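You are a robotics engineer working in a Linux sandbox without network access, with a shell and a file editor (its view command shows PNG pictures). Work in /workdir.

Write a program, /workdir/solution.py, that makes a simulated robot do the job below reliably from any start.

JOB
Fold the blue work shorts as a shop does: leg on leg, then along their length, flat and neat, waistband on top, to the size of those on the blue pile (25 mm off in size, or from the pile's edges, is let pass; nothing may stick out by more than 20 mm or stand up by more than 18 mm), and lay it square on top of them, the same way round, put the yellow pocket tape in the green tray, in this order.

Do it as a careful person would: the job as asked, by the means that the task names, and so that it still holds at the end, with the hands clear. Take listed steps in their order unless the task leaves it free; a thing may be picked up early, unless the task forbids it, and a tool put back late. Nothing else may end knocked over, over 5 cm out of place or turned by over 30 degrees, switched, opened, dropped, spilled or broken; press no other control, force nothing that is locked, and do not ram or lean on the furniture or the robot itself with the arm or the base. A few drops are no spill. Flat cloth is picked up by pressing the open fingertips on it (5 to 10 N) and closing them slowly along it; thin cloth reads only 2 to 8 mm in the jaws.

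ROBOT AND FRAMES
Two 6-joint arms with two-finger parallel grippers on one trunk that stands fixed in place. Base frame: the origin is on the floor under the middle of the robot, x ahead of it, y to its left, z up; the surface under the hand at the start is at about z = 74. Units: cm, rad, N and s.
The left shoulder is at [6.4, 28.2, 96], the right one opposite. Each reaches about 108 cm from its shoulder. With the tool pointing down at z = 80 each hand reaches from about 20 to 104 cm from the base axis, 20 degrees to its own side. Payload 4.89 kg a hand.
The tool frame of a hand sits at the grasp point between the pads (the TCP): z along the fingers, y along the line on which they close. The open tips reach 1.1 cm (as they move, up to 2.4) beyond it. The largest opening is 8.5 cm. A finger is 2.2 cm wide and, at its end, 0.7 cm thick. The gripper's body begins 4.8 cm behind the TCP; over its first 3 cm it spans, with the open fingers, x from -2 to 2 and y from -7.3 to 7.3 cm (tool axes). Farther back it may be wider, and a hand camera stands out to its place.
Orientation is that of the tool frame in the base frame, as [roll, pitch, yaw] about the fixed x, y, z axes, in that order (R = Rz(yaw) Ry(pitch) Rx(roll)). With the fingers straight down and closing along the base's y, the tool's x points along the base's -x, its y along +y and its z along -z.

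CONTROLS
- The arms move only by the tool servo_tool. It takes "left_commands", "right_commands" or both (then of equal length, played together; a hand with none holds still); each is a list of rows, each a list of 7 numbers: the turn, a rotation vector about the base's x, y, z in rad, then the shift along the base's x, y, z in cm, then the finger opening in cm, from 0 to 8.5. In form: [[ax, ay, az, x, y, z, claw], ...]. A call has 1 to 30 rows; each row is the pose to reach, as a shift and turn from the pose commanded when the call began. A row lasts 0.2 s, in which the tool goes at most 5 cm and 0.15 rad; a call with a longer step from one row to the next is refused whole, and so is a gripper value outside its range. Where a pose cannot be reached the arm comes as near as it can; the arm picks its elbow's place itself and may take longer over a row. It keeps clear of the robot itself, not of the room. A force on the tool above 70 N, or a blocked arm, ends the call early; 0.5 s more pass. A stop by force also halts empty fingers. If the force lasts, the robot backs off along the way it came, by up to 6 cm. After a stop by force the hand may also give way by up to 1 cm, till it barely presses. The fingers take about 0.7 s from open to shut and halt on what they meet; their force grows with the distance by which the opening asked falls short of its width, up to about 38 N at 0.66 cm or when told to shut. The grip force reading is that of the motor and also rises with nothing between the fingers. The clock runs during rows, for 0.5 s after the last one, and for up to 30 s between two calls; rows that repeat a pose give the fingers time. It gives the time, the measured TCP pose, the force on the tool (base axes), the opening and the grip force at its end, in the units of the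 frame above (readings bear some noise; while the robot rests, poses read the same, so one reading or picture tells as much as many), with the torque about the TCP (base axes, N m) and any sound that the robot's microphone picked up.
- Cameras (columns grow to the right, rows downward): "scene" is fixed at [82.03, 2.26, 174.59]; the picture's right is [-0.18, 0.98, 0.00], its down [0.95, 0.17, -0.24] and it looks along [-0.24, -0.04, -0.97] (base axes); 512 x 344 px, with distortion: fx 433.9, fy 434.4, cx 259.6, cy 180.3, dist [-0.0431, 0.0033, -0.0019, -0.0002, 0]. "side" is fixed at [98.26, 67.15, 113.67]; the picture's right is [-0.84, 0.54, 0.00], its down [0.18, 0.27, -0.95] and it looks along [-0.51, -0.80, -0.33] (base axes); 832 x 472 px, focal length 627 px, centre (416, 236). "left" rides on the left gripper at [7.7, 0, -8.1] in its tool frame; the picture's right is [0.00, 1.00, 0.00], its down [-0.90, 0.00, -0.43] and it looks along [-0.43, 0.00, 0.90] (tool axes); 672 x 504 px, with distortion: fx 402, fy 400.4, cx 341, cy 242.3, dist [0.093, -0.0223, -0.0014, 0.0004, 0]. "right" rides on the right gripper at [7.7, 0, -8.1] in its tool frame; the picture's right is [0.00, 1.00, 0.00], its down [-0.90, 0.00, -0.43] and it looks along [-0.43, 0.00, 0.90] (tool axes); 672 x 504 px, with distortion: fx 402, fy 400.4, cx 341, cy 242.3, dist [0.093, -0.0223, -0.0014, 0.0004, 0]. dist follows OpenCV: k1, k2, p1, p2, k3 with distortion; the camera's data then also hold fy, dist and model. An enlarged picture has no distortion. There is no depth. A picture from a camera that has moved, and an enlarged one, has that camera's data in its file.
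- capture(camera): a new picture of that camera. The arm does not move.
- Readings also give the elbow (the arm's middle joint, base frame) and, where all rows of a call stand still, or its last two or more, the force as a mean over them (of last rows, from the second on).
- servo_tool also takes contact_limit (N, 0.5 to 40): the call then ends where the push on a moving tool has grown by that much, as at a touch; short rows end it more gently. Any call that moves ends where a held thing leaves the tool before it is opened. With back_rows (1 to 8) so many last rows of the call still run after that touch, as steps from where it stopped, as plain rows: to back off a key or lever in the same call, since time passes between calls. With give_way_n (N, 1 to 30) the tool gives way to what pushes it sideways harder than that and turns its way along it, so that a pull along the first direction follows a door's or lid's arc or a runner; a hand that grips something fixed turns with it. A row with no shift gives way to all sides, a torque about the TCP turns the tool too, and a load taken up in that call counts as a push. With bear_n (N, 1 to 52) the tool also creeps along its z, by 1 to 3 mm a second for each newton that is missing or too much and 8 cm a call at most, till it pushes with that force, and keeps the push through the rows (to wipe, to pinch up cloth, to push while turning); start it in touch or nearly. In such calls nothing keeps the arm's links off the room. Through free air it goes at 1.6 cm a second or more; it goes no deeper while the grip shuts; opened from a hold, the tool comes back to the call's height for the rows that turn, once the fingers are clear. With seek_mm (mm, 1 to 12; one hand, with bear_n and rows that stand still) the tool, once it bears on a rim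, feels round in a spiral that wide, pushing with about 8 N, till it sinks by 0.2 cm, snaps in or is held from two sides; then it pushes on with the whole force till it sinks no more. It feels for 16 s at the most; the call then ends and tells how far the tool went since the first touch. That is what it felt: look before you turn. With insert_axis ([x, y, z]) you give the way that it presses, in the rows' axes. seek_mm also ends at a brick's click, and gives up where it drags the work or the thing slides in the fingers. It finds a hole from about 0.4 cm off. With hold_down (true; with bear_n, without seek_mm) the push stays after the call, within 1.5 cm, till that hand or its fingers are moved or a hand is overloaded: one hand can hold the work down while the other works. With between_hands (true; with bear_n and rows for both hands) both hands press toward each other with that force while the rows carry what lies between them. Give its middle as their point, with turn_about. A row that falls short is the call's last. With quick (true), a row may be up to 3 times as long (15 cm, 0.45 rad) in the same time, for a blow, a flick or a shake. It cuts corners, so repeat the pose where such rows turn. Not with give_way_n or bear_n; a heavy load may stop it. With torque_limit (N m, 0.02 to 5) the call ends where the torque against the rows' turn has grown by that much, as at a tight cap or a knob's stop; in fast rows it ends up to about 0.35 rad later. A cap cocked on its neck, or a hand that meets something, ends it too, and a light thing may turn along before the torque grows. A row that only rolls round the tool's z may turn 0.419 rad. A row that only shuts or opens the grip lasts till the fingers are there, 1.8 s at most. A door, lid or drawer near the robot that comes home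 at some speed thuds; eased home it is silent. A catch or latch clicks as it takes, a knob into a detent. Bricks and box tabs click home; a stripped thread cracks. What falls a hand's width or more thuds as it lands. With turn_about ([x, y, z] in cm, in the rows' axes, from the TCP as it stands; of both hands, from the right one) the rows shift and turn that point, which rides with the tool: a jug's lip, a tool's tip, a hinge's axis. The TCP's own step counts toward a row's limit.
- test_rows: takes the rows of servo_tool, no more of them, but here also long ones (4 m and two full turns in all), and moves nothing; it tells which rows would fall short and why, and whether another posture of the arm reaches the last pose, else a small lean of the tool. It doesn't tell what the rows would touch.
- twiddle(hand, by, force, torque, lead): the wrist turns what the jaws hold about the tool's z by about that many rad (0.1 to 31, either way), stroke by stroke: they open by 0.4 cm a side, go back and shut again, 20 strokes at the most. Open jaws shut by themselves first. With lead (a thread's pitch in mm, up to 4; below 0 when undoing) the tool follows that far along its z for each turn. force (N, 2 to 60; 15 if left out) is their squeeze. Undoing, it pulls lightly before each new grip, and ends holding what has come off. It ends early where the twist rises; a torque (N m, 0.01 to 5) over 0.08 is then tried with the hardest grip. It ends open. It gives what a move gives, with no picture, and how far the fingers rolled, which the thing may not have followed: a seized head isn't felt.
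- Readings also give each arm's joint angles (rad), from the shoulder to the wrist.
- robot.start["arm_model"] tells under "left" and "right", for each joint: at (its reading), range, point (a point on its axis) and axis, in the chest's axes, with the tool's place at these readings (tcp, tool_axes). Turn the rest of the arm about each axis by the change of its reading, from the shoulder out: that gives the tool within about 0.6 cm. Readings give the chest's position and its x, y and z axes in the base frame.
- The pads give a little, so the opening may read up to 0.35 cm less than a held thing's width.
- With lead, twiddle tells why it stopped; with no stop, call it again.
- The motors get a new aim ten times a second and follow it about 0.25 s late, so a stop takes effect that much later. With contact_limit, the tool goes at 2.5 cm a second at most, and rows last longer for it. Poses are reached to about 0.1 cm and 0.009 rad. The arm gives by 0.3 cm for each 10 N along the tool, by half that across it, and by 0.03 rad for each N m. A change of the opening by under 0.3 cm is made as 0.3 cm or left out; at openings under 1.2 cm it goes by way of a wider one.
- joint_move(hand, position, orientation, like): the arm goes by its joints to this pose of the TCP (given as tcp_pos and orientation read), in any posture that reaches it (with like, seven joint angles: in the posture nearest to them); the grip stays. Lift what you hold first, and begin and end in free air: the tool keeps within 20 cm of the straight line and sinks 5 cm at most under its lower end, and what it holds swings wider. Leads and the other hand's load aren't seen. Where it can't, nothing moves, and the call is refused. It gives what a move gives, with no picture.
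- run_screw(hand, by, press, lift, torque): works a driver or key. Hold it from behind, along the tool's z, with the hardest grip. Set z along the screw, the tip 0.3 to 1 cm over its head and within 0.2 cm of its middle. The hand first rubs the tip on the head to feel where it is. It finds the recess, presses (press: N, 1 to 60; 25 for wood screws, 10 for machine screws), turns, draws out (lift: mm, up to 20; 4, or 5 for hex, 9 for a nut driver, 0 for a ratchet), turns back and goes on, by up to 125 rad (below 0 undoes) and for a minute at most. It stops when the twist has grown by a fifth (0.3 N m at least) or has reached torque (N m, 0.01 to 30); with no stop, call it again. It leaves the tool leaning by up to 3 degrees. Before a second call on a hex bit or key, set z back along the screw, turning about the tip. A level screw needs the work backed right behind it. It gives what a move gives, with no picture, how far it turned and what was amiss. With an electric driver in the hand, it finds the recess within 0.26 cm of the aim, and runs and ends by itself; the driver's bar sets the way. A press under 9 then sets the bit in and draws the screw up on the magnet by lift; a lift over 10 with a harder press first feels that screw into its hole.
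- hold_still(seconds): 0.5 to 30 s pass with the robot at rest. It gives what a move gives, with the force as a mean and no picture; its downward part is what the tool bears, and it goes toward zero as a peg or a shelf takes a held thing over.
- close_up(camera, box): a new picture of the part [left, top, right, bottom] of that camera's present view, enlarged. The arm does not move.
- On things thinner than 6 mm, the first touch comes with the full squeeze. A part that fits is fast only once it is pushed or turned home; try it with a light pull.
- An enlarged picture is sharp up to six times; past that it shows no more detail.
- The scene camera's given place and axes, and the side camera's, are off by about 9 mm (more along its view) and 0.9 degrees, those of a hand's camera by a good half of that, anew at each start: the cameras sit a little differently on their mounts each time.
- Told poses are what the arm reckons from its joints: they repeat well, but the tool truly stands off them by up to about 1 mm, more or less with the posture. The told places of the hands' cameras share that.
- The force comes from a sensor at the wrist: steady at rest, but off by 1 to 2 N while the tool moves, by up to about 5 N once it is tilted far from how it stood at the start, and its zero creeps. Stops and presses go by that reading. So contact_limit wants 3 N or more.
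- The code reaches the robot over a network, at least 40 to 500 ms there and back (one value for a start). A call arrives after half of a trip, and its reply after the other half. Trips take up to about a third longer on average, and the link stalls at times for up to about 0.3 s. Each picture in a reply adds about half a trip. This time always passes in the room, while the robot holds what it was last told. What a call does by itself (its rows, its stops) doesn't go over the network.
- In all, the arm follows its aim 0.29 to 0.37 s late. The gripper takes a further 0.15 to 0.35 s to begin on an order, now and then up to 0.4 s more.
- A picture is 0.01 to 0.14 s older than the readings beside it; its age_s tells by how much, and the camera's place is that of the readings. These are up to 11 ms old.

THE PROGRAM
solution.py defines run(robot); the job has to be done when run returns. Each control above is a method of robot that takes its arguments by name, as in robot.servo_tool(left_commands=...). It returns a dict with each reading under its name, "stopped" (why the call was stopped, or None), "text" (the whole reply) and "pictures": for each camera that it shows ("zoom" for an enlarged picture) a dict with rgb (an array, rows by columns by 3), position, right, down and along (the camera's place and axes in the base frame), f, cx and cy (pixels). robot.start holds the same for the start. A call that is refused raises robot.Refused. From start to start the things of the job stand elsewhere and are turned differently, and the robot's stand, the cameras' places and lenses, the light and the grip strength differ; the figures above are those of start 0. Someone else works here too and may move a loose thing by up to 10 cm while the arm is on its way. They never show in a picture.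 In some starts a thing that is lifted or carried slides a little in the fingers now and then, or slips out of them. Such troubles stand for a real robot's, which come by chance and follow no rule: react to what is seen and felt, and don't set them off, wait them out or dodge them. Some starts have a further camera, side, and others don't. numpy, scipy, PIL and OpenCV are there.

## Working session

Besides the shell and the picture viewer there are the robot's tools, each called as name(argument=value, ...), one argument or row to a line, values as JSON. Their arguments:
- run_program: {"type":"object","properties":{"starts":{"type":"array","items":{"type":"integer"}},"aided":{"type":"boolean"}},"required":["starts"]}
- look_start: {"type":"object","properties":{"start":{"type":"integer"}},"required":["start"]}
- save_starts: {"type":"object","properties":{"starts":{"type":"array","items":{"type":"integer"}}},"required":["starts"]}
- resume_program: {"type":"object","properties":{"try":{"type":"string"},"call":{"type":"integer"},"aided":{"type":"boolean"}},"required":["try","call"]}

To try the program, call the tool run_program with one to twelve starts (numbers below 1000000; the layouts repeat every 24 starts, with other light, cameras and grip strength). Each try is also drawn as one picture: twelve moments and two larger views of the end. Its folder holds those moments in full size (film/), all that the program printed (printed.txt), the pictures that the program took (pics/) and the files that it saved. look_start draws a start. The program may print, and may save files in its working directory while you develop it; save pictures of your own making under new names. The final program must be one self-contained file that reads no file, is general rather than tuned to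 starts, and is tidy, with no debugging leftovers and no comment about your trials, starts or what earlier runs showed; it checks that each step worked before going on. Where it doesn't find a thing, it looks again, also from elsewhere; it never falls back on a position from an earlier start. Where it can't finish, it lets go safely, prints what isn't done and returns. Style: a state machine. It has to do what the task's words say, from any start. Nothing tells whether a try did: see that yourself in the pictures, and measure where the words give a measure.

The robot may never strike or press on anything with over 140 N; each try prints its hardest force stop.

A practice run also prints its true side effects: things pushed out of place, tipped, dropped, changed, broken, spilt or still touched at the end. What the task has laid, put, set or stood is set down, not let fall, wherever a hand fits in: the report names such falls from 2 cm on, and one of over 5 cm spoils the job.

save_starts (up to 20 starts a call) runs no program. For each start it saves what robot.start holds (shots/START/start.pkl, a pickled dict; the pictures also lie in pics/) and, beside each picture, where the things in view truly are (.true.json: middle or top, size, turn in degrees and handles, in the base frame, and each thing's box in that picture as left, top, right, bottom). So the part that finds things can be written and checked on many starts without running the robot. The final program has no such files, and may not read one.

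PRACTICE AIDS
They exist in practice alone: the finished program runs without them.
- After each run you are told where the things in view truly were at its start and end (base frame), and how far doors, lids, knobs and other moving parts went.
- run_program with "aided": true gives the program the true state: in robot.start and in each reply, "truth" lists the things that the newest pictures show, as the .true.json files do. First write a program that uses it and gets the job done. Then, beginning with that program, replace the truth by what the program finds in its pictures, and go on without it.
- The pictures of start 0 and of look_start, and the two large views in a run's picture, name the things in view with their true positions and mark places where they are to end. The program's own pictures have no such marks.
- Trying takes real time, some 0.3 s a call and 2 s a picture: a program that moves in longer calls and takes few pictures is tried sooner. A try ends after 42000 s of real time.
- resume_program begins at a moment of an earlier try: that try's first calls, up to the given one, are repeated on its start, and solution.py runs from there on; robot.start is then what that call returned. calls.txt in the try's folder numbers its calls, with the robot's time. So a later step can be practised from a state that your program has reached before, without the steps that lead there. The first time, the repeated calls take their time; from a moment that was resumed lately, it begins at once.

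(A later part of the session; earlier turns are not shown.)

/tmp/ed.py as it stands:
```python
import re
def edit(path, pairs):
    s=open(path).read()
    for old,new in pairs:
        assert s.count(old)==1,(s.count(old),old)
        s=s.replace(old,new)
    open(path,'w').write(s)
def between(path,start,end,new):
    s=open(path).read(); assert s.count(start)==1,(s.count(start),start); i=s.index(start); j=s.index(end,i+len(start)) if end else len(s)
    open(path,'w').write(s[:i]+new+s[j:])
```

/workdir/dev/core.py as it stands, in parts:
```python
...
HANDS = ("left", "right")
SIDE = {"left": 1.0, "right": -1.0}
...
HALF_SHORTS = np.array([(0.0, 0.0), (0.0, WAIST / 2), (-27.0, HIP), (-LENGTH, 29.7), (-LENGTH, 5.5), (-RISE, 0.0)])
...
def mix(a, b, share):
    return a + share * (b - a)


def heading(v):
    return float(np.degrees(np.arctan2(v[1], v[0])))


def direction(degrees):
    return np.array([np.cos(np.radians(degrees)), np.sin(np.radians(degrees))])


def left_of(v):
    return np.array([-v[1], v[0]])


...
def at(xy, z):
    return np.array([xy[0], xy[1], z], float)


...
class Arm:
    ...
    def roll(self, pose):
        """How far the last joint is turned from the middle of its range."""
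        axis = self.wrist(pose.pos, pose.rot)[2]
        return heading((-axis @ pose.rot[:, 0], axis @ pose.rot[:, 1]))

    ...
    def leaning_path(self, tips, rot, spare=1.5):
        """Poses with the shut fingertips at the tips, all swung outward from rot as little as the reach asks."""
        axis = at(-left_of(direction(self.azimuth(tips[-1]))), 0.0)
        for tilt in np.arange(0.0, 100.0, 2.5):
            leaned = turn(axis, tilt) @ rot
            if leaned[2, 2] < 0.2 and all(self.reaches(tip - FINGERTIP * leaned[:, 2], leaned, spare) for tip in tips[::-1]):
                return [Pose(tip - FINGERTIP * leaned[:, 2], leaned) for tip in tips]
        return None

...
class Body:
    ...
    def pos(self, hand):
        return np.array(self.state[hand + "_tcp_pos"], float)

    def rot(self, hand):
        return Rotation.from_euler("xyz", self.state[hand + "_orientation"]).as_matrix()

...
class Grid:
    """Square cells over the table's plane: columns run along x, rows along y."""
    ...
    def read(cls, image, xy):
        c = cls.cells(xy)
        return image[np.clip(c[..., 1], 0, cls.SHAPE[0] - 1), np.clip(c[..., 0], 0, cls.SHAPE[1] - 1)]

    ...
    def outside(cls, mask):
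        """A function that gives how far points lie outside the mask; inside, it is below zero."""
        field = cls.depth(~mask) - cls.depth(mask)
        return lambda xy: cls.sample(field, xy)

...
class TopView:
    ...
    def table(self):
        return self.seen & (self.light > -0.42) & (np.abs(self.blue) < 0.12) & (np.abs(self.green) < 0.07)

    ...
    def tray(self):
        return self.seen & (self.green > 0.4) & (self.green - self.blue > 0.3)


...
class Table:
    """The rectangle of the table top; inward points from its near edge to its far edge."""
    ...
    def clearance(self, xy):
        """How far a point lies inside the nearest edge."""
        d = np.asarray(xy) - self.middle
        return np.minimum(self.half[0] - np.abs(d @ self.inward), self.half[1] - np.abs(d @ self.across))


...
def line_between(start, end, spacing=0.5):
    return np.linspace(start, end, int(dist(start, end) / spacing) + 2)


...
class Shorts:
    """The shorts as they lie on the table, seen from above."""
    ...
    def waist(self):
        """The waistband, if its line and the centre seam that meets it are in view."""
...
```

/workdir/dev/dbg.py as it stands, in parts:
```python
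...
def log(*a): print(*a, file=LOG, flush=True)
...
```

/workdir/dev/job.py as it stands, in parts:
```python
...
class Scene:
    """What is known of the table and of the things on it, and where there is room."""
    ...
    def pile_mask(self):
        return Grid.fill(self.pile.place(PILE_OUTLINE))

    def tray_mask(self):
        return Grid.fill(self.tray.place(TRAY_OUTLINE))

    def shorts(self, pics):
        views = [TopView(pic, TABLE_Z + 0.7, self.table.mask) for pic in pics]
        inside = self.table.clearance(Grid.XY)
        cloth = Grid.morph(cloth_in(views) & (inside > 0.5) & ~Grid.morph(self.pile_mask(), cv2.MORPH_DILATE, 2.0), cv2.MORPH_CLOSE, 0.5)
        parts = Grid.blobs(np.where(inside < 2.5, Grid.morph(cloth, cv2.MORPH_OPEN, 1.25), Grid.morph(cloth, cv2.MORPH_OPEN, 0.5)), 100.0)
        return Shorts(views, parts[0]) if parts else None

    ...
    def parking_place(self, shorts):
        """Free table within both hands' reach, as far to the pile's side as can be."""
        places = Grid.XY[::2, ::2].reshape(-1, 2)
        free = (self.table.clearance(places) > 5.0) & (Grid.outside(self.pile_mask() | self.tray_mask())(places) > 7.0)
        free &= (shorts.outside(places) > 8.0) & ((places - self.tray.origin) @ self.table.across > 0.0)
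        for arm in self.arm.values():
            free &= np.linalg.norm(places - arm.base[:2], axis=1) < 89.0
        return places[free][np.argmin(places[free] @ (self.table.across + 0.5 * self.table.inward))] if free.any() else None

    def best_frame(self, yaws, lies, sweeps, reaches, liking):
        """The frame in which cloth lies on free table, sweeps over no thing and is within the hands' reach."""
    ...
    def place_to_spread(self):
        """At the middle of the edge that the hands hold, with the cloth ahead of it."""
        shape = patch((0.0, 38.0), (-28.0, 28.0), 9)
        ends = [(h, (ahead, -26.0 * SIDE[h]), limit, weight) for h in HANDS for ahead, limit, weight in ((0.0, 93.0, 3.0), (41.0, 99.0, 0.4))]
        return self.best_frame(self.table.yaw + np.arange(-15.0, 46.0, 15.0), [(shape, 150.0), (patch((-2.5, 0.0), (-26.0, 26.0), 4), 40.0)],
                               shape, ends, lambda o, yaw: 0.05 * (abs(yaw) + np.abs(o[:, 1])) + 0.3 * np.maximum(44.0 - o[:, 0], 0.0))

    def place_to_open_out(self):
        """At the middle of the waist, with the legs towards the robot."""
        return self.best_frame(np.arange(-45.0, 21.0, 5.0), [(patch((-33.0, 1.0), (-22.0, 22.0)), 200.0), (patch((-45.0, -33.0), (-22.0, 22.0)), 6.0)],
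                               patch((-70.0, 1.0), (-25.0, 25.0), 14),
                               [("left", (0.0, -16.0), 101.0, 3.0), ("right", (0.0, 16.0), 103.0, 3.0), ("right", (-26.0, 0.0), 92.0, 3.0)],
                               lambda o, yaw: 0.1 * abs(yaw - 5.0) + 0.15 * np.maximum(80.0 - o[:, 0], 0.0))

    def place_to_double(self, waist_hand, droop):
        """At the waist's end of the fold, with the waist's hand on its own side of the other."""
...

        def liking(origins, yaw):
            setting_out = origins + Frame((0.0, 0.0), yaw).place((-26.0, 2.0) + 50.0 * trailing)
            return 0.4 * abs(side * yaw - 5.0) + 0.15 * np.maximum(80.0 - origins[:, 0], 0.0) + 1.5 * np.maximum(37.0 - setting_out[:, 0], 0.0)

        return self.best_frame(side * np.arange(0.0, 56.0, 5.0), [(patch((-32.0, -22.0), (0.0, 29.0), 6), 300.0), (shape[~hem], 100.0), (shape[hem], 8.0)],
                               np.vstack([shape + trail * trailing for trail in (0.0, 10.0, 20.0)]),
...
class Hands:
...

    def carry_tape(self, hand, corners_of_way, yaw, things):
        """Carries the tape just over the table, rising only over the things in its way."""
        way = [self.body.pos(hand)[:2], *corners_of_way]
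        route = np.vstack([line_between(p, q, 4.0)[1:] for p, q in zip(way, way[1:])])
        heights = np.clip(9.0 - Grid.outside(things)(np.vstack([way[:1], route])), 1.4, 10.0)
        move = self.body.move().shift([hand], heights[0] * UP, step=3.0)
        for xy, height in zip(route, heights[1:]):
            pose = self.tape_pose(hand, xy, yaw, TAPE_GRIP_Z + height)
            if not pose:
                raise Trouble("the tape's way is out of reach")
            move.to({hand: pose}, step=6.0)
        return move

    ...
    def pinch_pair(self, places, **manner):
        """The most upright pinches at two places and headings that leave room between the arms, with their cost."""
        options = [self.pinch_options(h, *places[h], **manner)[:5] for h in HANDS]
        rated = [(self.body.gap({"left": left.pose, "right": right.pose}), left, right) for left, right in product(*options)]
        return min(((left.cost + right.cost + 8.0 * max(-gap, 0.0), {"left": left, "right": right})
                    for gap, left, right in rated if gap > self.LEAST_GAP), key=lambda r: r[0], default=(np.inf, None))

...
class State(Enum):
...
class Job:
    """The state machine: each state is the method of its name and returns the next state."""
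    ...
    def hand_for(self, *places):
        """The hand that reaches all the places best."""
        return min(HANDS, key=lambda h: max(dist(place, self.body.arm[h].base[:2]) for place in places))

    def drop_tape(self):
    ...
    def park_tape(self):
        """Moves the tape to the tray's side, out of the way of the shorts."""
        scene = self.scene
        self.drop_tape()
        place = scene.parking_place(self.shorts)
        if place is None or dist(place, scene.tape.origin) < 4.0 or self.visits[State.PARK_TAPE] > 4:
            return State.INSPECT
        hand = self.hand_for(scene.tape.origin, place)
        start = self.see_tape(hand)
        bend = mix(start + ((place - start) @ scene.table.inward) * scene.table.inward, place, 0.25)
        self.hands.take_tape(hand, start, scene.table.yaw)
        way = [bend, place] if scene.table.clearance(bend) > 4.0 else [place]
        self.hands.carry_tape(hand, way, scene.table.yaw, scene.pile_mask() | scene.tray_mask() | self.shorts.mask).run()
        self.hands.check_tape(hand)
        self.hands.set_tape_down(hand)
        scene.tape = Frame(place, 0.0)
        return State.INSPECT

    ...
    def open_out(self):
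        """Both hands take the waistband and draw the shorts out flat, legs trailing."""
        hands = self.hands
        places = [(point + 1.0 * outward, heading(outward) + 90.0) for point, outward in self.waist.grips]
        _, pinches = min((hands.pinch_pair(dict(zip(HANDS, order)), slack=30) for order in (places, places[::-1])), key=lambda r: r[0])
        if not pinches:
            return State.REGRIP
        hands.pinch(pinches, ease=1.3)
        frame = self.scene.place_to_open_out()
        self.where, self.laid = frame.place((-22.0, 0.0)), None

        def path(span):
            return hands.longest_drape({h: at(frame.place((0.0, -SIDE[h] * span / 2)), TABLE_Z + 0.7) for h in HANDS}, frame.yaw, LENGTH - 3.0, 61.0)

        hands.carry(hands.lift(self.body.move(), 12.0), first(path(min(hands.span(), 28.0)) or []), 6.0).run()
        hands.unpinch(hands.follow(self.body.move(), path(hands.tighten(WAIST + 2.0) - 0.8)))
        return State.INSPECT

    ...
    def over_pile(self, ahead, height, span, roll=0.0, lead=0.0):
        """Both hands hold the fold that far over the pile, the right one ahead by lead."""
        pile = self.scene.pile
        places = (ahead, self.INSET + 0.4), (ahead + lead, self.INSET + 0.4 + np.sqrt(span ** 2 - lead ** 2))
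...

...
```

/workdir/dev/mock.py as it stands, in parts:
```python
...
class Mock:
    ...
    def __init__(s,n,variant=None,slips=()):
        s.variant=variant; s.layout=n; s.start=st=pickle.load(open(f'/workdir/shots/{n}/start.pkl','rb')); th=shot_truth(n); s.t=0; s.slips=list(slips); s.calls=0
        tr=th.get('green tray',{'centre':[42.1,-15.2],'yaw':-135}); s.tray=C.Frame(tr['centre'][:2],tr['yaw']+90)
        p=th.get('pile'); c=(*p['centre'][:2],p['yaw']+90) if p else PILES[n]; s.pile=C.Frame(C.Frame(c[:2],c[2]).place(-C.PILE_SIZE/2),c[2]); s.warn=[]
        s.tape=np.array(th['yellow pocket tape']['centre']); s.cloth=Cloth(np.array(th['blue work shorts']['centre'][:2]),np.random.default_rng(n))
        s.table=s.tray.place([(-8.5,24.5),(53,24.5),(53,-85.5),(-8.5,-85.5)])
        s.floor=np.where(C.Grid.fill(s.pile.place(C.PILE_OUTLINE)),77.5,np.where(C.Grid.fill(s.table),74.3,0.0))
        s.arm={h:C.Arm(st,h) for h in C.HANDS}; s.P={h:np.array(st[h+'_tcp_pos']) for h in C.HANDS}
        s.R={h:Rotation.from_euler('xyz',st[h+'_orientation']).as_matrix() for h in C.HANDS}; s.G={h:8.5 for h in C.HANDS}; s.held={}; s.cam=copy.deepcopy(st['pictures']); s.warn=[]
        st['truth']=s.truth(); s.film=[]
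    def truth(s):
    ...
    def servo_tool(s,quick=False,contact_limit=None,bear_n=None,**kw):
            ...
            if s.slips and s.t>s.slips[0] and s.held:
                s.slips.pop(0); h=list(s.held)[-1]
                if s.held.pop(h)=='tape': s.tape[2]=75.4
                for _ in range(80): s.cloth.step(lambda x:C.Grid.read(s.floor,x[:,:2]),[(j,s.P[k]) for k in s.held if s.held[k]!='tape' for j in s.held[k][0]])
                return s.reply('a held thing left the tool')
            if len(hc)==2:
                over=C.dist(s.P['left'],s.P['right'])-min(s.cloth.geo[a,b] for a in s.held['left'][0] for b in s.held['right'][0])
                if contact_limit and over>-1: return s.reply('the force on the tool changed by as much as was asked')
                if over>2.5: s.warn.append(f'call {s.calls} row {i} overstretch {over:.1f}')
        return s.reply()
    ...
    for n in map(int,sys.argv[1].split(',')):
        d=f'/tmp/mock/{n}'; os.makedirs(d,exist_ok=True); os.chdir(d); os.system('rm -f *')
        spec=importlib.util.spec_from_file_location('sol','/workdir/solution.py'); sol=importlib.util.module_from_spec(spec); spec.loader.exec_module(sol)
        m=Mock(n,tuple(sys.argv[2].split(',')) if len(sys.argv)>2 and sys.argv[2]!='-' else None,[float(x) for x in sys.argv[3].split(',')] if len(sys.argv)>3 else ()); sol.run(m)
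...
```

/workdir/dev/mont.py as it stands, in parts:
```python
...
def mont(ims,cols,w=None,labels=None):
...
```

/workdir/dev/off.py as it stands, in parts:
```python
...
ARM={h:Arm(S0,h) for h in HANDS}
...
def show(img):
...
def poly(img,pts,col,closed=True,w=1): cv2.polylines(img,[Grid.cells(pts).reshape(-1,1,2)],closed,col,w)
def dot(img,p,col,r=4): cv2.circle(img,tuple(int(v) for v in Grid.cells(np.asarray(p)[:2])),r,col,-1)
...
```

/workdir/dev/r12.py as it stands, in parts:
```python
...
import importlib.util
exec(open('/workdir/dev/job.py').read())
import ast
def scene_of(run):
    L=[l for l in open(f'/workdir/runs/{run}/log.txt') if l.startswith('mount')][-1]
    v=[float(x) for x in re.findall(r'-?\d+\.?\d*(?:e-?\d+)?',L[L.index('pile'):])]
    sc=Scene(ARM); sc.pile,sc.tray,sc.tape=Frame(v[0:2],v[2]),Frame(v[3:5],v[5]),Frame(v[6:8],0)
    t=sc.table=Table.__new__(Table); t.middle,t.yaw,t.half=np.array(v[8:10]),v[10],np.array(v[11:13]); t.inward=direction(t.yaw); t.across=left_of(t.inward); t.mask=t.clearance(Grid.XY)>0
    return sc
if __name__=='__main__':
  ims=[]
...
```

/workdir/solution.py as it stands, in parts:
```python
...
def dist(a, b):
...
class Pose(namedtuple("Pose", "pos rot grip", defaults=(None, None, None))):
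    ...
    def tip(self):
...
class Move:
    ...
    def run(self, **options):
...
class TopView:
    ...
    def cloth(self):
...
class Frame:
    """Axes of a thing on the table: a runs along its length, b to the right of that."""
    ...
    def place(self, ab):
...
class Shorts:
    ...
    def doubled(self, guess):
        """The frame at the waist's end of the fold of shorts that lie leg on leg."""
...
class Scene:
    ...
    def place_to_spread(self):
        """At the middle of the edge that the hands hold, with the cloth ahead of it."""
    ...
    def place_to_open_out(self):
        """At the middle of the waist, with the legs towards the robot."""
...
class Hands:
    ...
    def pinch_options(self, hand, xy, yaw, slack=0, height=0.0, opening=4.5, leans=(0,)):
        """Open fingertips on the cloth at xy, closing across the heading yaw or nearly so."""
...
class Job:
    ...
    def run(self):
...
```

```bash
cd /workdir/dev; cat > ideal.py <<'EOF'
"""mock with the cloth set to its ideal state after each step: checks reach and plans per layout"""
from mock import *
def go(n,slips=()):
    d=f'/tmp/mock/{n}'; os.makedirs(d,exist_ok=True); os.chdir(d); os.system('rm -f *')
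    spec=importlib.util.spec_from_file_location('sol','/workdir/solution.py'); sol=importlib.util.module_from_spec(spec); spec.loader.exec_module(sol)
    m=Mock(n,None,slips); S=sol.State; notes=[]
    def put(frame,ab,z=74.3): c=m.cloth; c.x=np.c_[frame.place(ab),np.full(len(ab),z)]; c.v[:]=0; c.awake=0
    class J(sol.Dev):
        def step(s,state):
            w=len(m.warn); nxt=super().step(state); a,b=-m.cloth.uv[:,0],m.cloth.uv[:,1]; sc=s.scene
            if state is S.SPREAD and s.visits[state]>=2: f=sc.place_to_spread(); put(sol.Frame(f.place((36,0)),f.yaw-15),np.c_[a*0.85,b]); notes.append('spread %s %.0f'%(f.origin,f.yaw))
            if state is S.OPEN_OUT and nxt is S.INSPECT: f=sc.place_to_open_out(); put(f,np.c_[a+2,b]); notes.append('open %s %.0f'%(f.origin,f.yaw))
            if state is S.LEG_ON_LEG and nxt is S.CHECK_LEGS: put(s.doubled,np.c_[a,abs(b)]); notes.append('double %s %.0f'%(s.doubled.origin,s.doubled.yaw))
            if state is S.STACK: put(sc.pile,np.c_[abs(a+26.8),abs(b)],77.8)
            if len(m.warn)>w:
                ws=[x for x in m.warn[w:] if 'overstretch' not in x]
                if ws: notes.append('WARN %s %s'%(state.name,ws[::max(1,len(ws)//2)][:3]))
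            return nxt
        def fling(s,reach,span):
            r=super().fling(reach,span); s.reach=reach; return r
    j=J(m); old=j.hands.longest_drape
    def ld(ends,drag,depth,longest,roll=0.0):
        p=old(ends,drag,depth,longest,roll)
        if p: notes.append('run%.0f'%min(sol.dist(p[0][h].tip[:2],p[-1][h].tip[:2]) for h in p[0]))
        return p
    j.hands.longest_drape=ld; oldp=j.hands.pat
    def pat(hand,places,yaw,height): notes.append('pats %d'%sum(bool(j.hands.pinch_options(hand,xy,yaw,30,height-0.6)) for xy in places)); oldp(hand,places,yaw,height)
    j.hands.pat=pat; j.run(); print('## layout',n,'reach',getattr(j,'reach',None),'|',' | '.join(notes))
for n in map(int,sys.argv[1].split(',')): go(n,[float(x) for x in sys.argv[2].split(',')] if len(sys.argv)>2 else ())
EOF
(python3 ideal.py 0,1,2,3,4,5,6,7,8,9,10,11 > /tmp/m1.txt 2>&1 &  python3 ideal.py 12,13,14,15,16,17,18,19,20,21,22,23 > /tmp/m2.txt 2>&1; wait); cat /tmp/m1.txt /tmp/m2.txt | grep -v '^STACK C\|^PRESS C' | sed 's/SURVEY CALIBRATE PARK_TAPE INSPECT LIFT_HEAP TAKE_TAIL SPREAD INSPECT/../; s/OPEN_OUT INSPECT LEG_ON_LEG CHECK_LEGS FOLD STACK CHECK_STACK PRESS CHECK_STACK STOW_TAPE CHECK_TAPE/OK/' | cut -c1-420
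```

```text
.. REGRIP SPREAD INSPECT OK t 228
## layout 0 reach 16.0 | spread [57. 14.] 0 | run61 | run61 | open [97. 14.] 5 | run50 | double [95. 32.] 5 | pats 14
.. REGRIP SPREAD INSPECT OK t 228
## layout 1 reach 9.0 | spread [57.  8.] -0 | run61 | run61 | open [97. 10.] 5 | run50 | double [99. 28.] 5 | WARN LEG_ON_LEG ['call 66 row 2 gap -3.5', 'call 66 row 5 gap -3.9'] | pats 14
.. REGRIP SPREAD INSPECT OK t 225
## layout 2 reach 16.0 | spread [67. 28.] -0 | run61 | run61 | open [97. 20.] 0 | run50 | double [97. 30.] 0 | WARN LEG_ON_LEG ['call 67 row 29 gap -4.0'] | pats 14
.. REGRIP SPREAD INSPECT OK t 228
## layout 3 reach 16.0 | spread [51. 14.] -0 | run58 | run58 | open [93. 10.] 0 | run50 | double [93. 34.] 5 | pats 14
.. REGRIP SPREAD INSPECT OK t 232
## layout 4 reach 16.0 | spread [57. 24.] 0 | run58 | run58 | open [93. 20.] 0 | run50 | double [87. 40.] 5 | pats 14
.. REGRIP SPREAD INSPECT OK t 227
## layout 5 reach 16.0 | spread [61. 16.] -0 | run61 | run61 | open [97. 14.] 5 | run50 | double [95. 32.] 5 | pats 14
STOW_TAPE: the tray is out of reach
STOW_TAPE: the tray is out of reach
STOW_TAPE: the tray is out of reach
STOW_TAPE: the tray is out of reach
STOW_TAPE: the tray is out of reach
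STOW_TAPE: the tray is out of reach
STOW_TAPE: the tray is out of reach
STOW_TAPE: the tray is out of reach
STOW_TAPE: the tray is out of reach
STOW_TAPE: the tray is out of reach
STOW_TAPE: the tray is out of reach
STOW_TAPE: the tray is out of reach
STOW_TAPE: the tray is out of reach
STOW_TAPE: the tray is out of reach
STOW_TAPE: the tray is out of reach
STOW_TAPE: the tray is out of reach
STOW_TAPE: the tray is out of reach
STOW_TAPE: the tray is out of reach
STOW_TAPE: the tray is out of reach
STOW_TAPE: the tray is out of reach
Not done: put the tape in the tray
.. OPEN_OUT INSPECT LEG_ON_LEG CHECK_LEGS FOLD STACK CHECK_STACK PRESS CHECK_STACK STOW_TAPE STOW_TAPE STOW_TAPE STOW_TAPE STOW_TAPE STOW_TAPE STOW_TAPE STOW_TAPE STOW_TAPE STOW_TAPE STOW_TAPE STOW_TAPE STOW_TAPE STOW_TAPE STOW_TAPE STOW_TAPE STOW_TAPE STOW_TAPE STOW_TAPE STOW_TAPE t 483
## layout 6 reach 16.0 | run43 | run43 | open [79. 20.] 5 | run50 | double [75. 42.] 20 | WARN STACK ['call 67 row 4 right unreachable [ 50. -46.  82.]', 'call 68 row 2 right body low 74.4'] | WARN CHECK_STACK ['call 69 row 0 right unreachable [ 39. -48.  83.]', 'call 69 row 2 right unreachable [ 32. -50.  88.]', 'call 69 row 4 right unreachable [ 39. -46.  94.]'] | pats 14
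()
         ~~~~~~~~~~~^^
  File "/workdir/solution.py", line 1163, in run
    state = self.step(state) if self.visits[state] <= self.MOST_VISITS else State.GIVE_UP
            ~~~~~~~~~^^^^^^^
  File "/workdir/dev/ideal.py", line 10, in step
    w=len(m.warn); nxt=super().step(state); a,b=-m.cloth.uv[:,0],m.cloth.uv[:,1]; sc=s.scene
                       ~~~~~~~~~~~~^^^^^^^
  File "/workdir/solution.py", line 1645, in step
    nxt = super().step(state)
  File "/workdir/solution.py", line 1621, in step
    if state is State.INSPECT: log('area', s.shorts.area, 'waist', s.waist)
                                           ^^^^^^^^^^^^^
AttributeError: 'NoneType' object has no attribute 'area'

SURVEY CALIBRATE PARK_TAPE INSPECT LIFT_HEAP TAKE_TAIL INSPECT LIFT_HEAP TAKE_TAIL INSPECT LIFT_HEAP TAKE_TAIL INSPECT LIFT_HEAP TAKE_TAIL INSPECT LIFT_HEAP TAKE_TAIL INSPECT LIFT_HEAP TAKE_TAIL INSPECT LIFT_HEAP TAKE_TAIL INSPECT t 233
## layout 7 reach None | WARN CALIBRATE ['call 10 row 2 left unreachable [ 85.  21. 106.]', 'call 10 row 3 left unreachable [ 86.  22. 103.]']
time cap
Not done: fold the shorts and lay them on the pile
Not done: put the tape in the tray
.. LIFT_HEAP TAKE_TAIL SPREAD INSPECT OPEN_OUT REGRIP SPREAD INSPECT OPEN_OUT REGRIP SPREAD INSPECT OPEN_OUT REGRIP SPREAD INSPECT OPEN_OUT REGRIP SPREAD INSPECT OPEN_OUT REGRIP SPREAD INSPECT OPEN_OUT REGRIP SPREAD INSPECT OPEN_OUT REGRIP SPREAD INSPECT OPEN_OUT REGRIP SPREAD t 344
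## layout 8 reach None | WARN CALIBRATE ['call 10 row 2 left unreachable [ 87.  33. 106.]', 'call 10 row 3 left unreachable [ 88.  34. 103.]'] | spread [75. 14.] -30 | spread [75. 14.] -30 | spread [75. 14.] -30 | spread [75. 14.] -30 | spread [75. 14.] -30 | spread [75. 14.] -30 | spread [75. 14.] -30 | spread [75. 14.] -30 | spread [75. 14.] -30
time cap
Not done: fold the shorts and lay them on the pile
Not done: put the tape in the tray
.. OPEN_OUT INSPECT LEG_ON_LEG OPEN_OUT INSPECT LEG_ON_LEG OPEN_OUT INSPECT LEG_ON_LEG OPEN_OUT INSPECT LEG_ON_LEG OPEN_OUT INSPECT LEG_ON_LEG OPEN_OUT INSPECT LEG_ON_LEG OPEN_OUT INSPECT LEG_ON_LEG OPEN_OUT INSPECT LEG_ON_LEG OPEN_OUT INSPECT LEG_ON_LEG t 334
## layout 9 reach None | run61 | run61 | open [101.  14.] 0 | run61 | run61 | open [101.  14.] 0 | run61 | run61 | open [101.  14.] 0 | run61 | run61 | open [101.  14.] 0 | run61 | run61 | open [101.  14.] 0 | run61 | run61 | open [101.  14.] 0 | run61 | run61 | open [101.  14.] 0 | run61 | run61 | open [101.  14.] 0 | run61 | run61 | open [101.  14.] 0
.. REGRIP SPREAD INSPECT OK t 227
## layout 10 reach 15.0 | spread [57.  8.] -0 | run61 | run61 | open [97. 10.] 5 | run50 | double [99. 28.] 5 | WARN LEG_ON_LEG ['call 66 row 2 gap -3.5', 'call 66 row 5 gap -3.9'] | pats 14
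.. REGRIP SPREAD INSPECT OK t 229
## layout 11 reach 16.0 | spread [45.  6.] 0 | run43 | run43 | open [81. 10.] 5 | run50 | double [89. 30.] 5 | WARN STACK ['call 79 row 6 right unreachable [ 50. -54.  83.]', 'call 79 row 6 gap -4.5'] | pats 14
.. REGRIP SPREAD INSPECT OK t 230
## layout 12 reach 16.0 | spread [51. 14.] 0 | run58 | run58 | open [93. 10.] 0 | run50 | double [93. 34.] 5 | WARN LEG_ON_LEG ['call 66 row 3 gap -4.4', 'call 66 row 5 gap -4.2', 'call 66 row 7 gap -3.7'] | pats 14
.. OK t 201
## layout 13 reach 16.0 | run58 | run58 | open [93. 10.] 0 | run50 | double [93. 34.] 5 | WARN LEG_ON_LEG ['call 55 row 3 gap -4.2', 'call 55 row 5 gap -4.0'] | pats 14
.. OK t 199
## layout 14 reach 16.0 | run58 | run58 | open [93. 20.] 0 | run50 | double [93. 34.] 5 | pats 14
.. OK t 197
## layout 15 reach 16.0 | run58 | run58 | open [95. 14.] 5 | run50 | double [95. 32.] 5 | pats 14
.. REGRIP SPREAD INSPECT OK t 228
## layout 16 reach 15.5 | spread [57.  8.] -0 | run61 | run61 | open [97. 10.] 5 | run50 | double [99. 28.] 5 | WARN LEG_ON_LEG ['call 66 row 2 gap -3.6', 'call 66 row 5 gap -4.0'] | pats 14
.. REGRIP SPREAD INSPECT OK t 225
## layout 17 reach 16.0 | spread [51. 22.] 0 | run58 | run58 | open [93. 16.] 0 | run50 | double [89. 38.] 5 | pats 14
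.. REGRIP SPREAD INSPECT OK t 230
## layout 18 reach 16.0 | spread [57. 24.] 0 | run58 | run58 | open [93. 20.] 0 | run50 | double [87. 40.] 5 | pats 14
.. OK t 201
## layout 19 reach 15.5 | run58 | run58 | open [93. 10.] 0 | run50 | double [93. 34.] 5 | WARN LEG_ON_LEG ['call 55 row 3 gap -4.2', 'call 55 row 5 gap -4.0'] | pats 14
.. OK t 199
## layout 20 reach 16.0 | run55 | run55 | open [91. 20.] 0 | run50 | double [93. 34.] 5 | pats 14
REGRIP: a pinch missed the cloth
.. REGRIP INSPECT REGRIP SPREAD INSPECT OK t 247
## layout 21 reach 16.0 | spread [45. 12.] 0 | run43 | run43 | open [81. 12.] 5 | run50 | double [89. 30.] 5 | pats 14
.. REGRIP SPREAD INSPECT OK t 226
## layout 22 reach 16.0 | spread [57. 22.] 0 | run58 | run55 | open [93. 20.] 5 | run50 | double [89. 36.] 5 | pats 14
STACK: the pile is out of reach
STACK: the pile is out of reach
STACK: the pile is out of reach
time cap
Not done: fold the shorts and lay them on the pile
Not done: put the tape in the tray
.. REGRIP SPREAD INSPECT OPEN_OUT INSPECT LEG_ON_LEG CHECK_LEGS FOLD STACK SPREAD INSPECT OPEN_OUT INSPECT LEG_ON_LEG CHECK_LEGS FOLD STACK SPREAD INSPECT OPEN_OUT INSPECT LEG_ON_LEG CHECK_LEGS FOLD STACK SPREAD INSPECT t 345
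## layout 23 reach 5.5 | spread [61. 10.] 0 | run61 | run61 | open [97.  8.] 5 | run50 | double [95. 26.] 5 | WARN LEG_ON_LEG ['call 69 row 1 gap -3.5', 'call 69 row 5 gap -4.3'] | spread [61. 10.] 0 | run61 | run61 | open [97.  8.] 5 | run50 | double [95. 26.] 5 | WARN LEG_ON_LEG ['call 102 row 1 gap -3.5', 'call 102 row 5 gap -4.3'] | spread [61. 10.] 0 | run61 | run61 | open [97.  8.] 5 | run50 | double [95. 26.] 
```

```bash
cd /tmp/mock; for n in 6 7 8 9 11 21 23 1; do echo $n $(grep '^mount' $n/log.txt | sed 's/.*pile/pile/'); done; cd /workdir; python3 - <<'EOF'
import cv2,sys
sys.path.insert(0,'/workdir/dev')
from mont import mont
ims=[cv2.resize(cv2.imread(f'/workdir/shots/{n}/pics/000_scene.png'),None,fx=1.2,fy=1.2) for n in (6,7,8,11,21,23)]
cv2.imwrite('/tmp/a.png',mont(ims,3,614))
EOF
```

```text
6 pile [ 42.2 -21.6] 11.996299569222487 tray [ 30.5 -31. ] 90.0 tape [48.3 32.2] table [52.8 -0.4] 0.17468170821666718 [30.8 54.8]
7 pile [ 57.1 -12.1] -34.018611646802185 tray [ 42.1 -15.2] 45.0 tape [89.7 21.2] table [79.4 -9.4] -45.0 [30.8 55.2]
8 pile [ 58.8 -14.3] -36.97442890325192 tray [ 42.1 -15.2] 45.0 tape [91.8 33.6] table [79.4 -9.4] -45.0 [30.8 55.2]
9 pile [ 71.5 -18.4] 11.040804140964951 tray [ 65.5 -36. ] 90.0 tape [63.3 34. ] table [87.5 -5.2] 0.0 [30.8 55. ]
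11 pile [ 50.6 -28.6] 4.992843866533349 tray [ 40.5 -40.9] 90.0 tape [53.1 22.7] table [ 62.7 -10.2] 0.0 [30.8 55. ]
21 pile [ 55.9 -19.7] 0.9078124196024362 tray [ 40.5 -40.9] 90.0 tape [41.1 24.2] table [ 62.8 -10.2] 0.0 [30.8 55. ]
23 pile [ 72.5 -32.5] 24.12306695685308 tray [ 65.5 -40.9] 90.0 tape [77. 24.3] table [ 87.8 -10.5] 0.0 [30.8 55.2]
1 pile [ 76.9 -25.5] -9.549441648683796 tray [ 60.5 -41. ] 90.0 tape [72.4 29.3] table [ 82.6 -10.4] -0.13449859619140625 [30.8 54.8]
```

View /tmp/a.png

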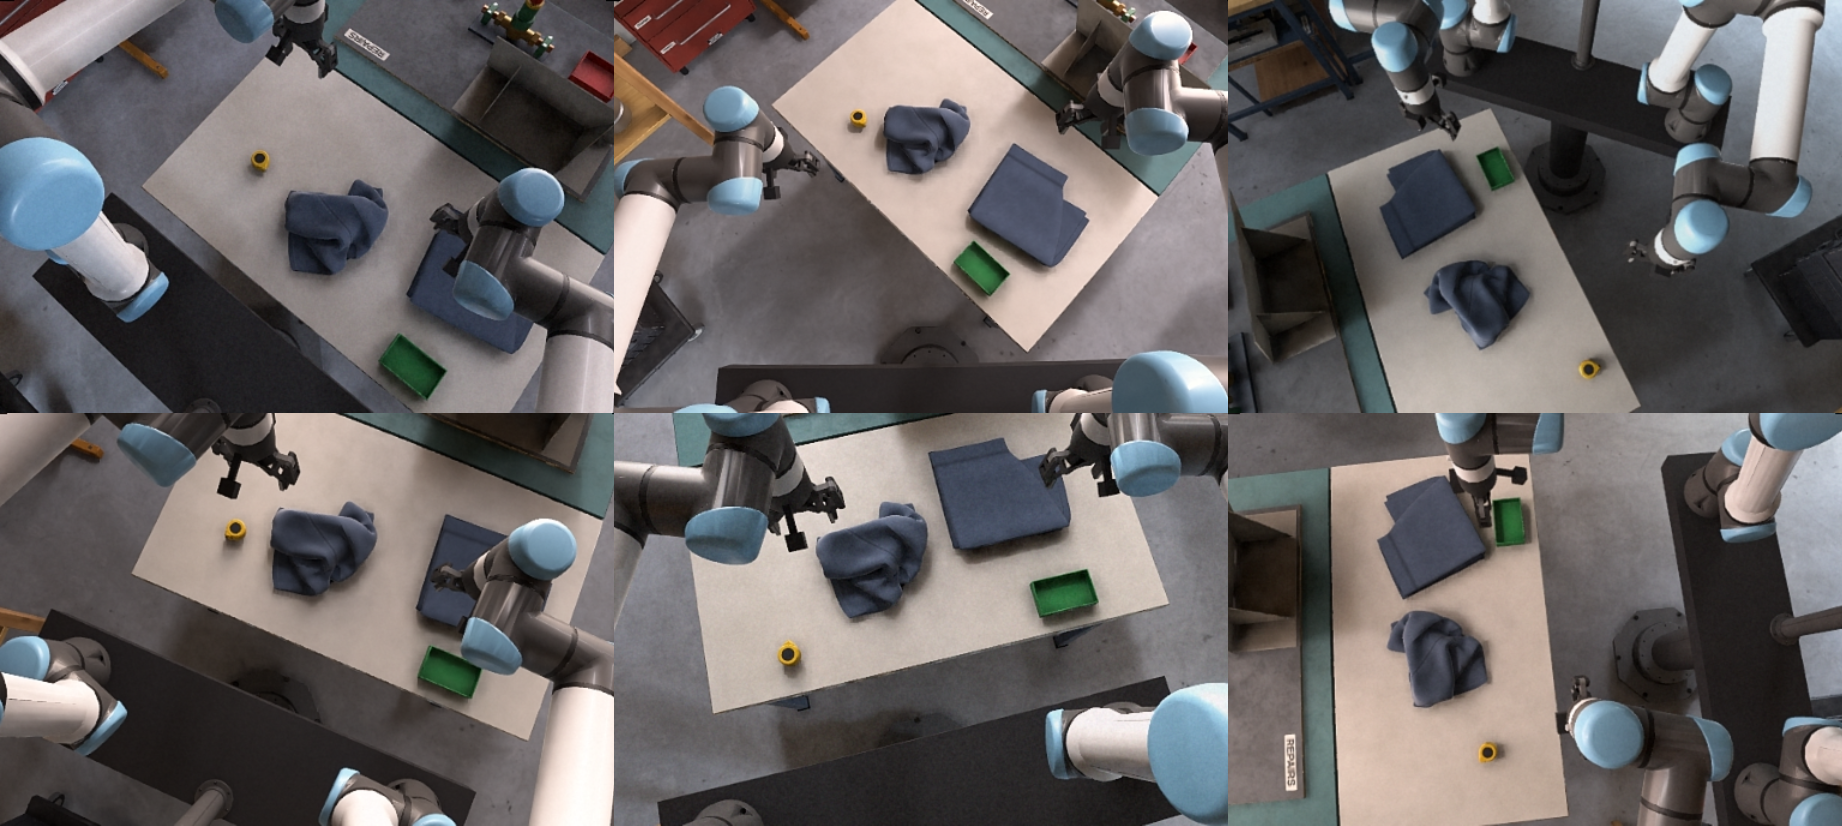

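```bash
cd /workdir/dev; cat > maps.py <<'EOF'
from r12 import *
def mscene(n):
    L=[l for l in open(f'/tmp/mock/{n}/log.txt') if l.startswith('mount')][-1]
    v=[float(x) for x in re.findall(r'-?\d+\.?\d*(?:e-?\d+)?',L[L.index('pile'):])]
    sc=Scene(ARM); sc.pile,sc.tray,sc.tape=Frame(v[0:2],v[2]),Frame(v[3:5],v[5]),Frame(v[6:8],0)
    t=sc.table=Table.__new__(Table); t.middle,t.yaw,t.half=np.array(v[8:10]),v[10],np.array(v[11:13]); t.inward=direction(t.yaw); t.across=left_of(t.inward); t.mask=t.clearance(Grid.XY)>0
    from t2 import truth
    c=np.array(truth(n)['blue work shorts']['centre'][:2]); sc.heap=Shorts([],np.linalg.norm(Grid.XY-c,axis=2)<14); sc.tape0=sc.tape.origin
    sc.tape=Frame(sc.parking_place(sc.heap),0); return sc
FULL=np.vstack([HALF_SHORTS,HALF_SHORTS[-2:0:-1]*(1,-1)])
def draw(sc,n):
    im=np.zeros(Grid.SHAPE+(3,),np.uint8); im[sc.table.mask]=110; im[sc.pile_mask()]=(60,70,130); im[sc.tray_mask()]=(0,140,0); im[sc.heap.mask]=90
    dot(im,sc.tape.origin,(255,220,0),10); dot(im,sc.tape0,(140,120,0),10)
    for h in HANDS:
        for r in (90,103): poly(im,[ARM[h].base[:2]+r*direction(a) for a in range(-80,81,2)],(60,60,60),False)
    f=sc.place_to_spread(); poly(im,f.place([(0,-28),(0,28),(36,19),(36,-19)]),(255,255,255),w=2)
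    o=sc.place_to_open_out(); poly(im,o.place(FULL+(2,0)),(255,80,80),w=2)
    out='%d tape %s spread %s %.0f open %s %.0f'%(n,sc.tape.origin,f.origin,f.yaw,o.origin,o.yaw)
    for h,col in (('left',(0,255,255)),('right',(255,0,255))):
        d=sc.place_to_double(h,36.0); poly(im,d.place(HALF_SHORTS),col,w=2); out+=' %s %s %.0f'%(h,d.origin,d.yaw)
    print(out); return show(im[40:620,:500])
if __name__=='__main__':
    cv2.imwrite('/tmp/a.png',mont([draw(mscene(n),n) for n in map(int,sys.argv[1].split(','))],3,580))
EOF
python3 maps.py 6,7,8,9,11,23
```

```text
6 tape [ 27.5 -16.5] spread [43. 16.] 0 open [79. 20.] 5 left [75. 42.] 20 right [79. 26.] -10
7 tape [50. -3.] spread [75. 14.] -30 open [91. -4.] -45 left [101.  30.] 20 right [101.  -4.] -55
8 tape [50. -3.] spread [75. 14.] -30 open [91. -4.] -45 left [103.  26.] 15 right [103.  -6.] -55
9 tape [ 62.  -21.5] spread [61. 18.] 0 open [95. 14.] 5 left [95. 32.] 5 right [101.  -2.] -55
11 tape [ 37.  -26.5] spread [45.  6.] 0 open [81. 10.] 5 left [89. 30.] 5 right [85. 20.] -5
23 tape [ 62.  -26.5] spread [61. 10.] 0 open [97.  8.] 5 left [95. 26.] 5 right [103. -12.] -55
```

View /tmp/a.png

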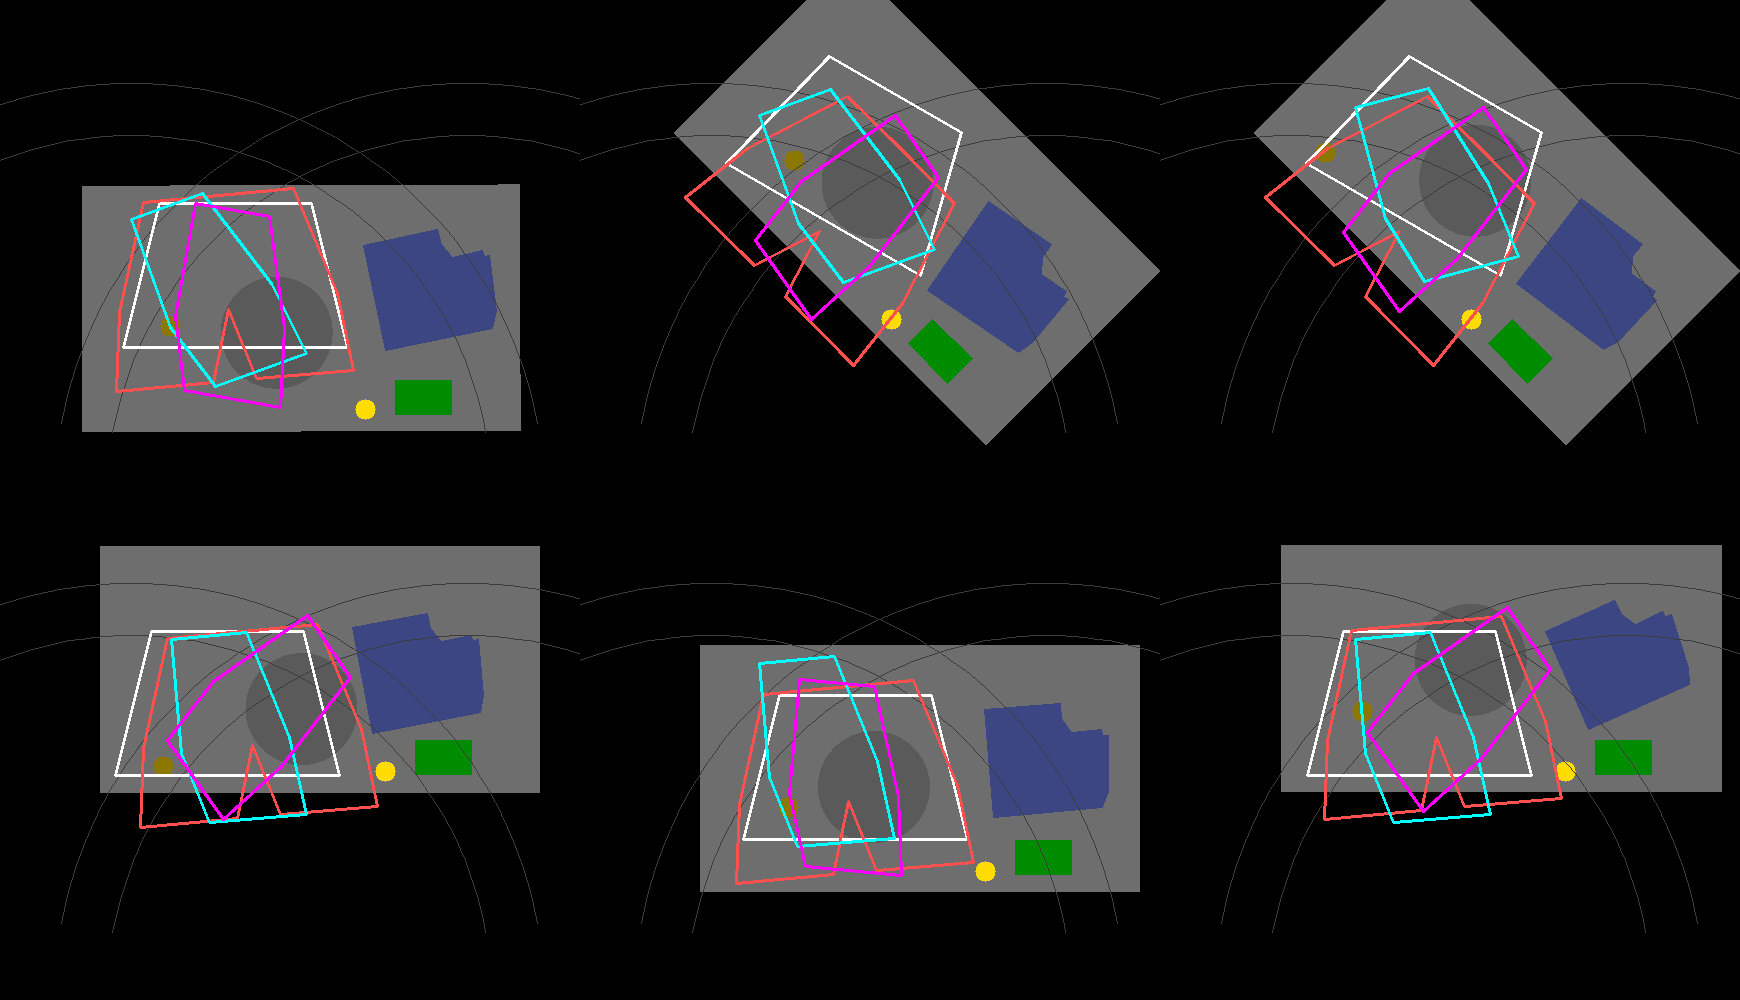

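```bash
cd /workdir/dev; cat > /tmp/e3.py <<'EOF'
exec(open('/tmp/ed.py').read())
C='/workdir/dev/core.py'; J='/workdir/dev/job.py'
edit(C,[
('''all swung outward from rot as little as the reach asks."""''','''all swung out or in from rot as little as the reach asks."""'''),
("for tilt in np.arange(0.0, 100.0, 2.5):","for tilt in sorted(np.arange(-50.0, 100.0, 2.5), key=abs):"),
])
edit(J,[
("        free &= (shorts.outside(places) > 8.0) & ((places - self.tray.origin) @ self.table.across > 0.0)\n","        free &= shorts.outside(places) > 8.0\n"),
('''        ends = [(h, (ahead, -26.0 * SIDE[h]), limit, weight) for h in HANDS for ahead, limit, weight in ((0.0, 93.0, 3.0), (41.0, 99.0, 0.4))]
''','''        ends = [(h, (ahead, -half * SIDE[h]), limit, 3.0) for h in HANDS for ahead, half, limit in ((0.0, 26.0, 93.0), (30.0, 17.0, 101.0))]
'''),
('''        return self.best_frame(np.arange(-45.0, 21.0, 5.0), [''','''        def liking(origins, yaw):
            to_waist = np.linalg.norm(origins - self.arm["left" if yaw > -20.0 else "right"].base[:2], axis=1)
            return 0.1 * abs(yaw - 5.0) + 0.15 * np.maximum(80.0 - origins[:, 0], 0.0) + 2.0 * np.maximum(to_waist - 95.0, 0.0)

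        return self.best_frame(np.arange(-45.0, 21.0, 5.0), ['''),
('''("right", (-26.0, 0.0), 92.0, 3.0)],
                               lambda o, yaw: 0.1 * abs(yaw - 5.0) + 0.15 * np.maximum(80.0 - o[:, 0], 0.0))
''','''("right", (-26.0, 0.0), 92.0, 3.0)], liking)
'''),
('''        """The hand that reaches all the places best."""
        return min(HANDS, key=lambda h: max(dist(place, self.body.arm[h].base[:2]) for place in places))
''','''        """The hand for which none of the places is very near or very far."""
        return min(HANDS, key=lambda h: max(abs(dist(place, self.body.arm[h].base[:2]) - 58.0) for place in places))
'''),
('''    def carry_tape(self, hand, corners_of_way, yaw, things):
        """Carries the tape just over the table, rising only over the things in its way."""
        way = [self.body.pos(hand)[:2], *corners_of_way]
        route = np.vstack([line_between(p, q, 4.0)[1:] for p, q in zip(way, way[1:])])
        heights = np.clip(9.0 - Grid.outside(things)(np.vstack([way[:1], route])), 1.4, 10.0)
''','''    def carry_tape(self, hand, corners_of_way, yaw, things):
        """Carries the tape just over the table, rising only over the things in its way, given as (mask, height)."""
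        way = [self.body.pos(hand)[:2], *corners_of_way]
        route = np.vstack([line_between(p, q, 4.0)[1:] for p, q in zip(way, way[1:])])
        heights = np.max([np.clip(10.0 - Grid.outside(mask)(np.vstack([way[:1], route])), 1.4, height) for mask, height in things], axis=0)
'''),
("scene.pile_mask() | scene.tray_mask() | self.shorts.mask).run()","[(scene.pile_mask() | scene.tray_mask(), 4.4), (self.shorts.mask, 10.0)]).run()"),
('''        places = [(point + 1.0 * outward, heading(outward) + 90.0) for point, outward in self.waist.grips]
        _, pinches = min((hands.pinch_pair(dict(zip(HANDS, order)), slack=30) for order in (places, places[::-1])), key=lambda r: r[0])
        if not pinches:
            return State.REGRIP
''','''        (one, out_one), (two, out_two) = self.waist.grips
        for in_one, in_two in sorted(product((0.0, 0.12, 0.24), repeat=2), key=sum):
            places = [(mix(one, two, in_one) + out_one, heading(out_one) + 90.0), (mix(two, one, in_two) + out_two, heading(out_two) + 90.0)]
            _, pinches = min((hands.pinch_pair(dict(zip(HANDS, order)), slack=30) for order in (places, places[::-1])), key=lambda r: r[0])
            if pinches:
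                break
        else:
            return State.REGRIP
'''),
])
s=open('/workdir/dev/dbg.py').read().replace("if state is State.INSPECT: log('area'","if state is State.INSPECT and s.shorts: log('area'"); open('/workdir/dev/dbg.py','w').write(s)
s=open('/workdir/dev/ideal.py').read().replace("put(sol.Frame(f.place((36,0)),f.yaw-15),np.c_[a*0.85,b])","put(sol.Frame(f.place((30,0)),f.yaw-12),np.c_[np.where(a>-29,a,-29+(a+29)*0.3),b])"); open('/workdir/dev/ideal.py','w').write(s)
EOF
python3 /tmp/e3.py; python3 maps.py 6,7,8,9,2,23; cat > t3.py <<'EOF'
from maps import *
class R: start=S0
j=Job(R); j.scene=mscene(23); j.hands.twist={h:0.0 for h in HANDS}
for tw in (0,-180):
  j.hands.twist={'left':tw,'right':tw}
  st=j.over_pile(2.5,19,22.4,30,2); print(tw,st and {h:(p.pos,p.rot[:,2],j.body.arm[h].roll(p)) for h,p in st.items()})
  if not st: continue
  for h in HANDS:
    print(h,[bool(j.body.arm[h].leaning_path(st[h].tip+np.array([at((reach-2.5+a)*j.scene.pile.a,z-19) for a,z in ((0,30),*j.FLING)]),st[h].rot,0.8)) for reach in (16,12,8,6)])
EOF
python3 t3.py; grep -n "twist" /tmp/mock/23/log.txt | cut -c1-20,200-400 | head
```

```text
6 tape [ 27.5 -16.5] spread [43. 16.] 0 open [79. 20.] 5 left [75. 42.] 20 right [79. 26.] -10
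7 tape [ 26.  -26.5] spread [71. 14.] -15 open [93. -6.] -35 left [99. 32.] 20 right [101. -10.] -55
8 tape [ 26.  -26.5] spread [73. 22.] -45 open [91. -6.] -35 left [103.  26.] 15 right [101. -10.] -55
9 tape [ 62.  -21.5] spread [61. 18.] 0 open [95. 14.] 5 left [95. 32.] 5 right [101.  -2.] -55
2 tape [ 67.  -11.5] spread [67. 28.] -0 open [97. 20.] 0 left [97. 30.] 0 right [105.   6.] -55
23 tape [ 62.  -26.5] spread [61. 10.] 0 open [95. 10.] 5 left [95. 26.] 5 right [103. -12.] -55
0 {'left': (array([ 73.9, -33.8,  97.4]), array([ 0.9, -0.1, -0.5]), -147.77392368125606), 'right': (array([ 85.9, -54.3,  98.3]), array([ 0.4,  0.2, -0.9]), -140.66876869014382)}
left [False, False, False, False]
right [True, True, True, True]
-180 {'left': (array([ 73.9, -33.8,  97.4]), array([ 0.9, -0.1, -0.5]), 17.953149224288136), 'right': (array([ 85.9, -54.3,  98.3]), array([ 0.4,  0.2, -0.9]), 39.33123130985616)}
left [False, False, False, False]
right [True, True, True, True]
141:doubled [95. 26.678800501e-15}
147:doubled [95.2 25ght': 3.552713678800501e-15}
213:doubled [95. 26.713678800501e-15}
219:doubled [95.2 25ight': -3.552713678800501e-15}
285:doubled [95. 26.8937900877e-15}
291:doubled [95.1 25ght': -6.217248937900877e-15}
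```

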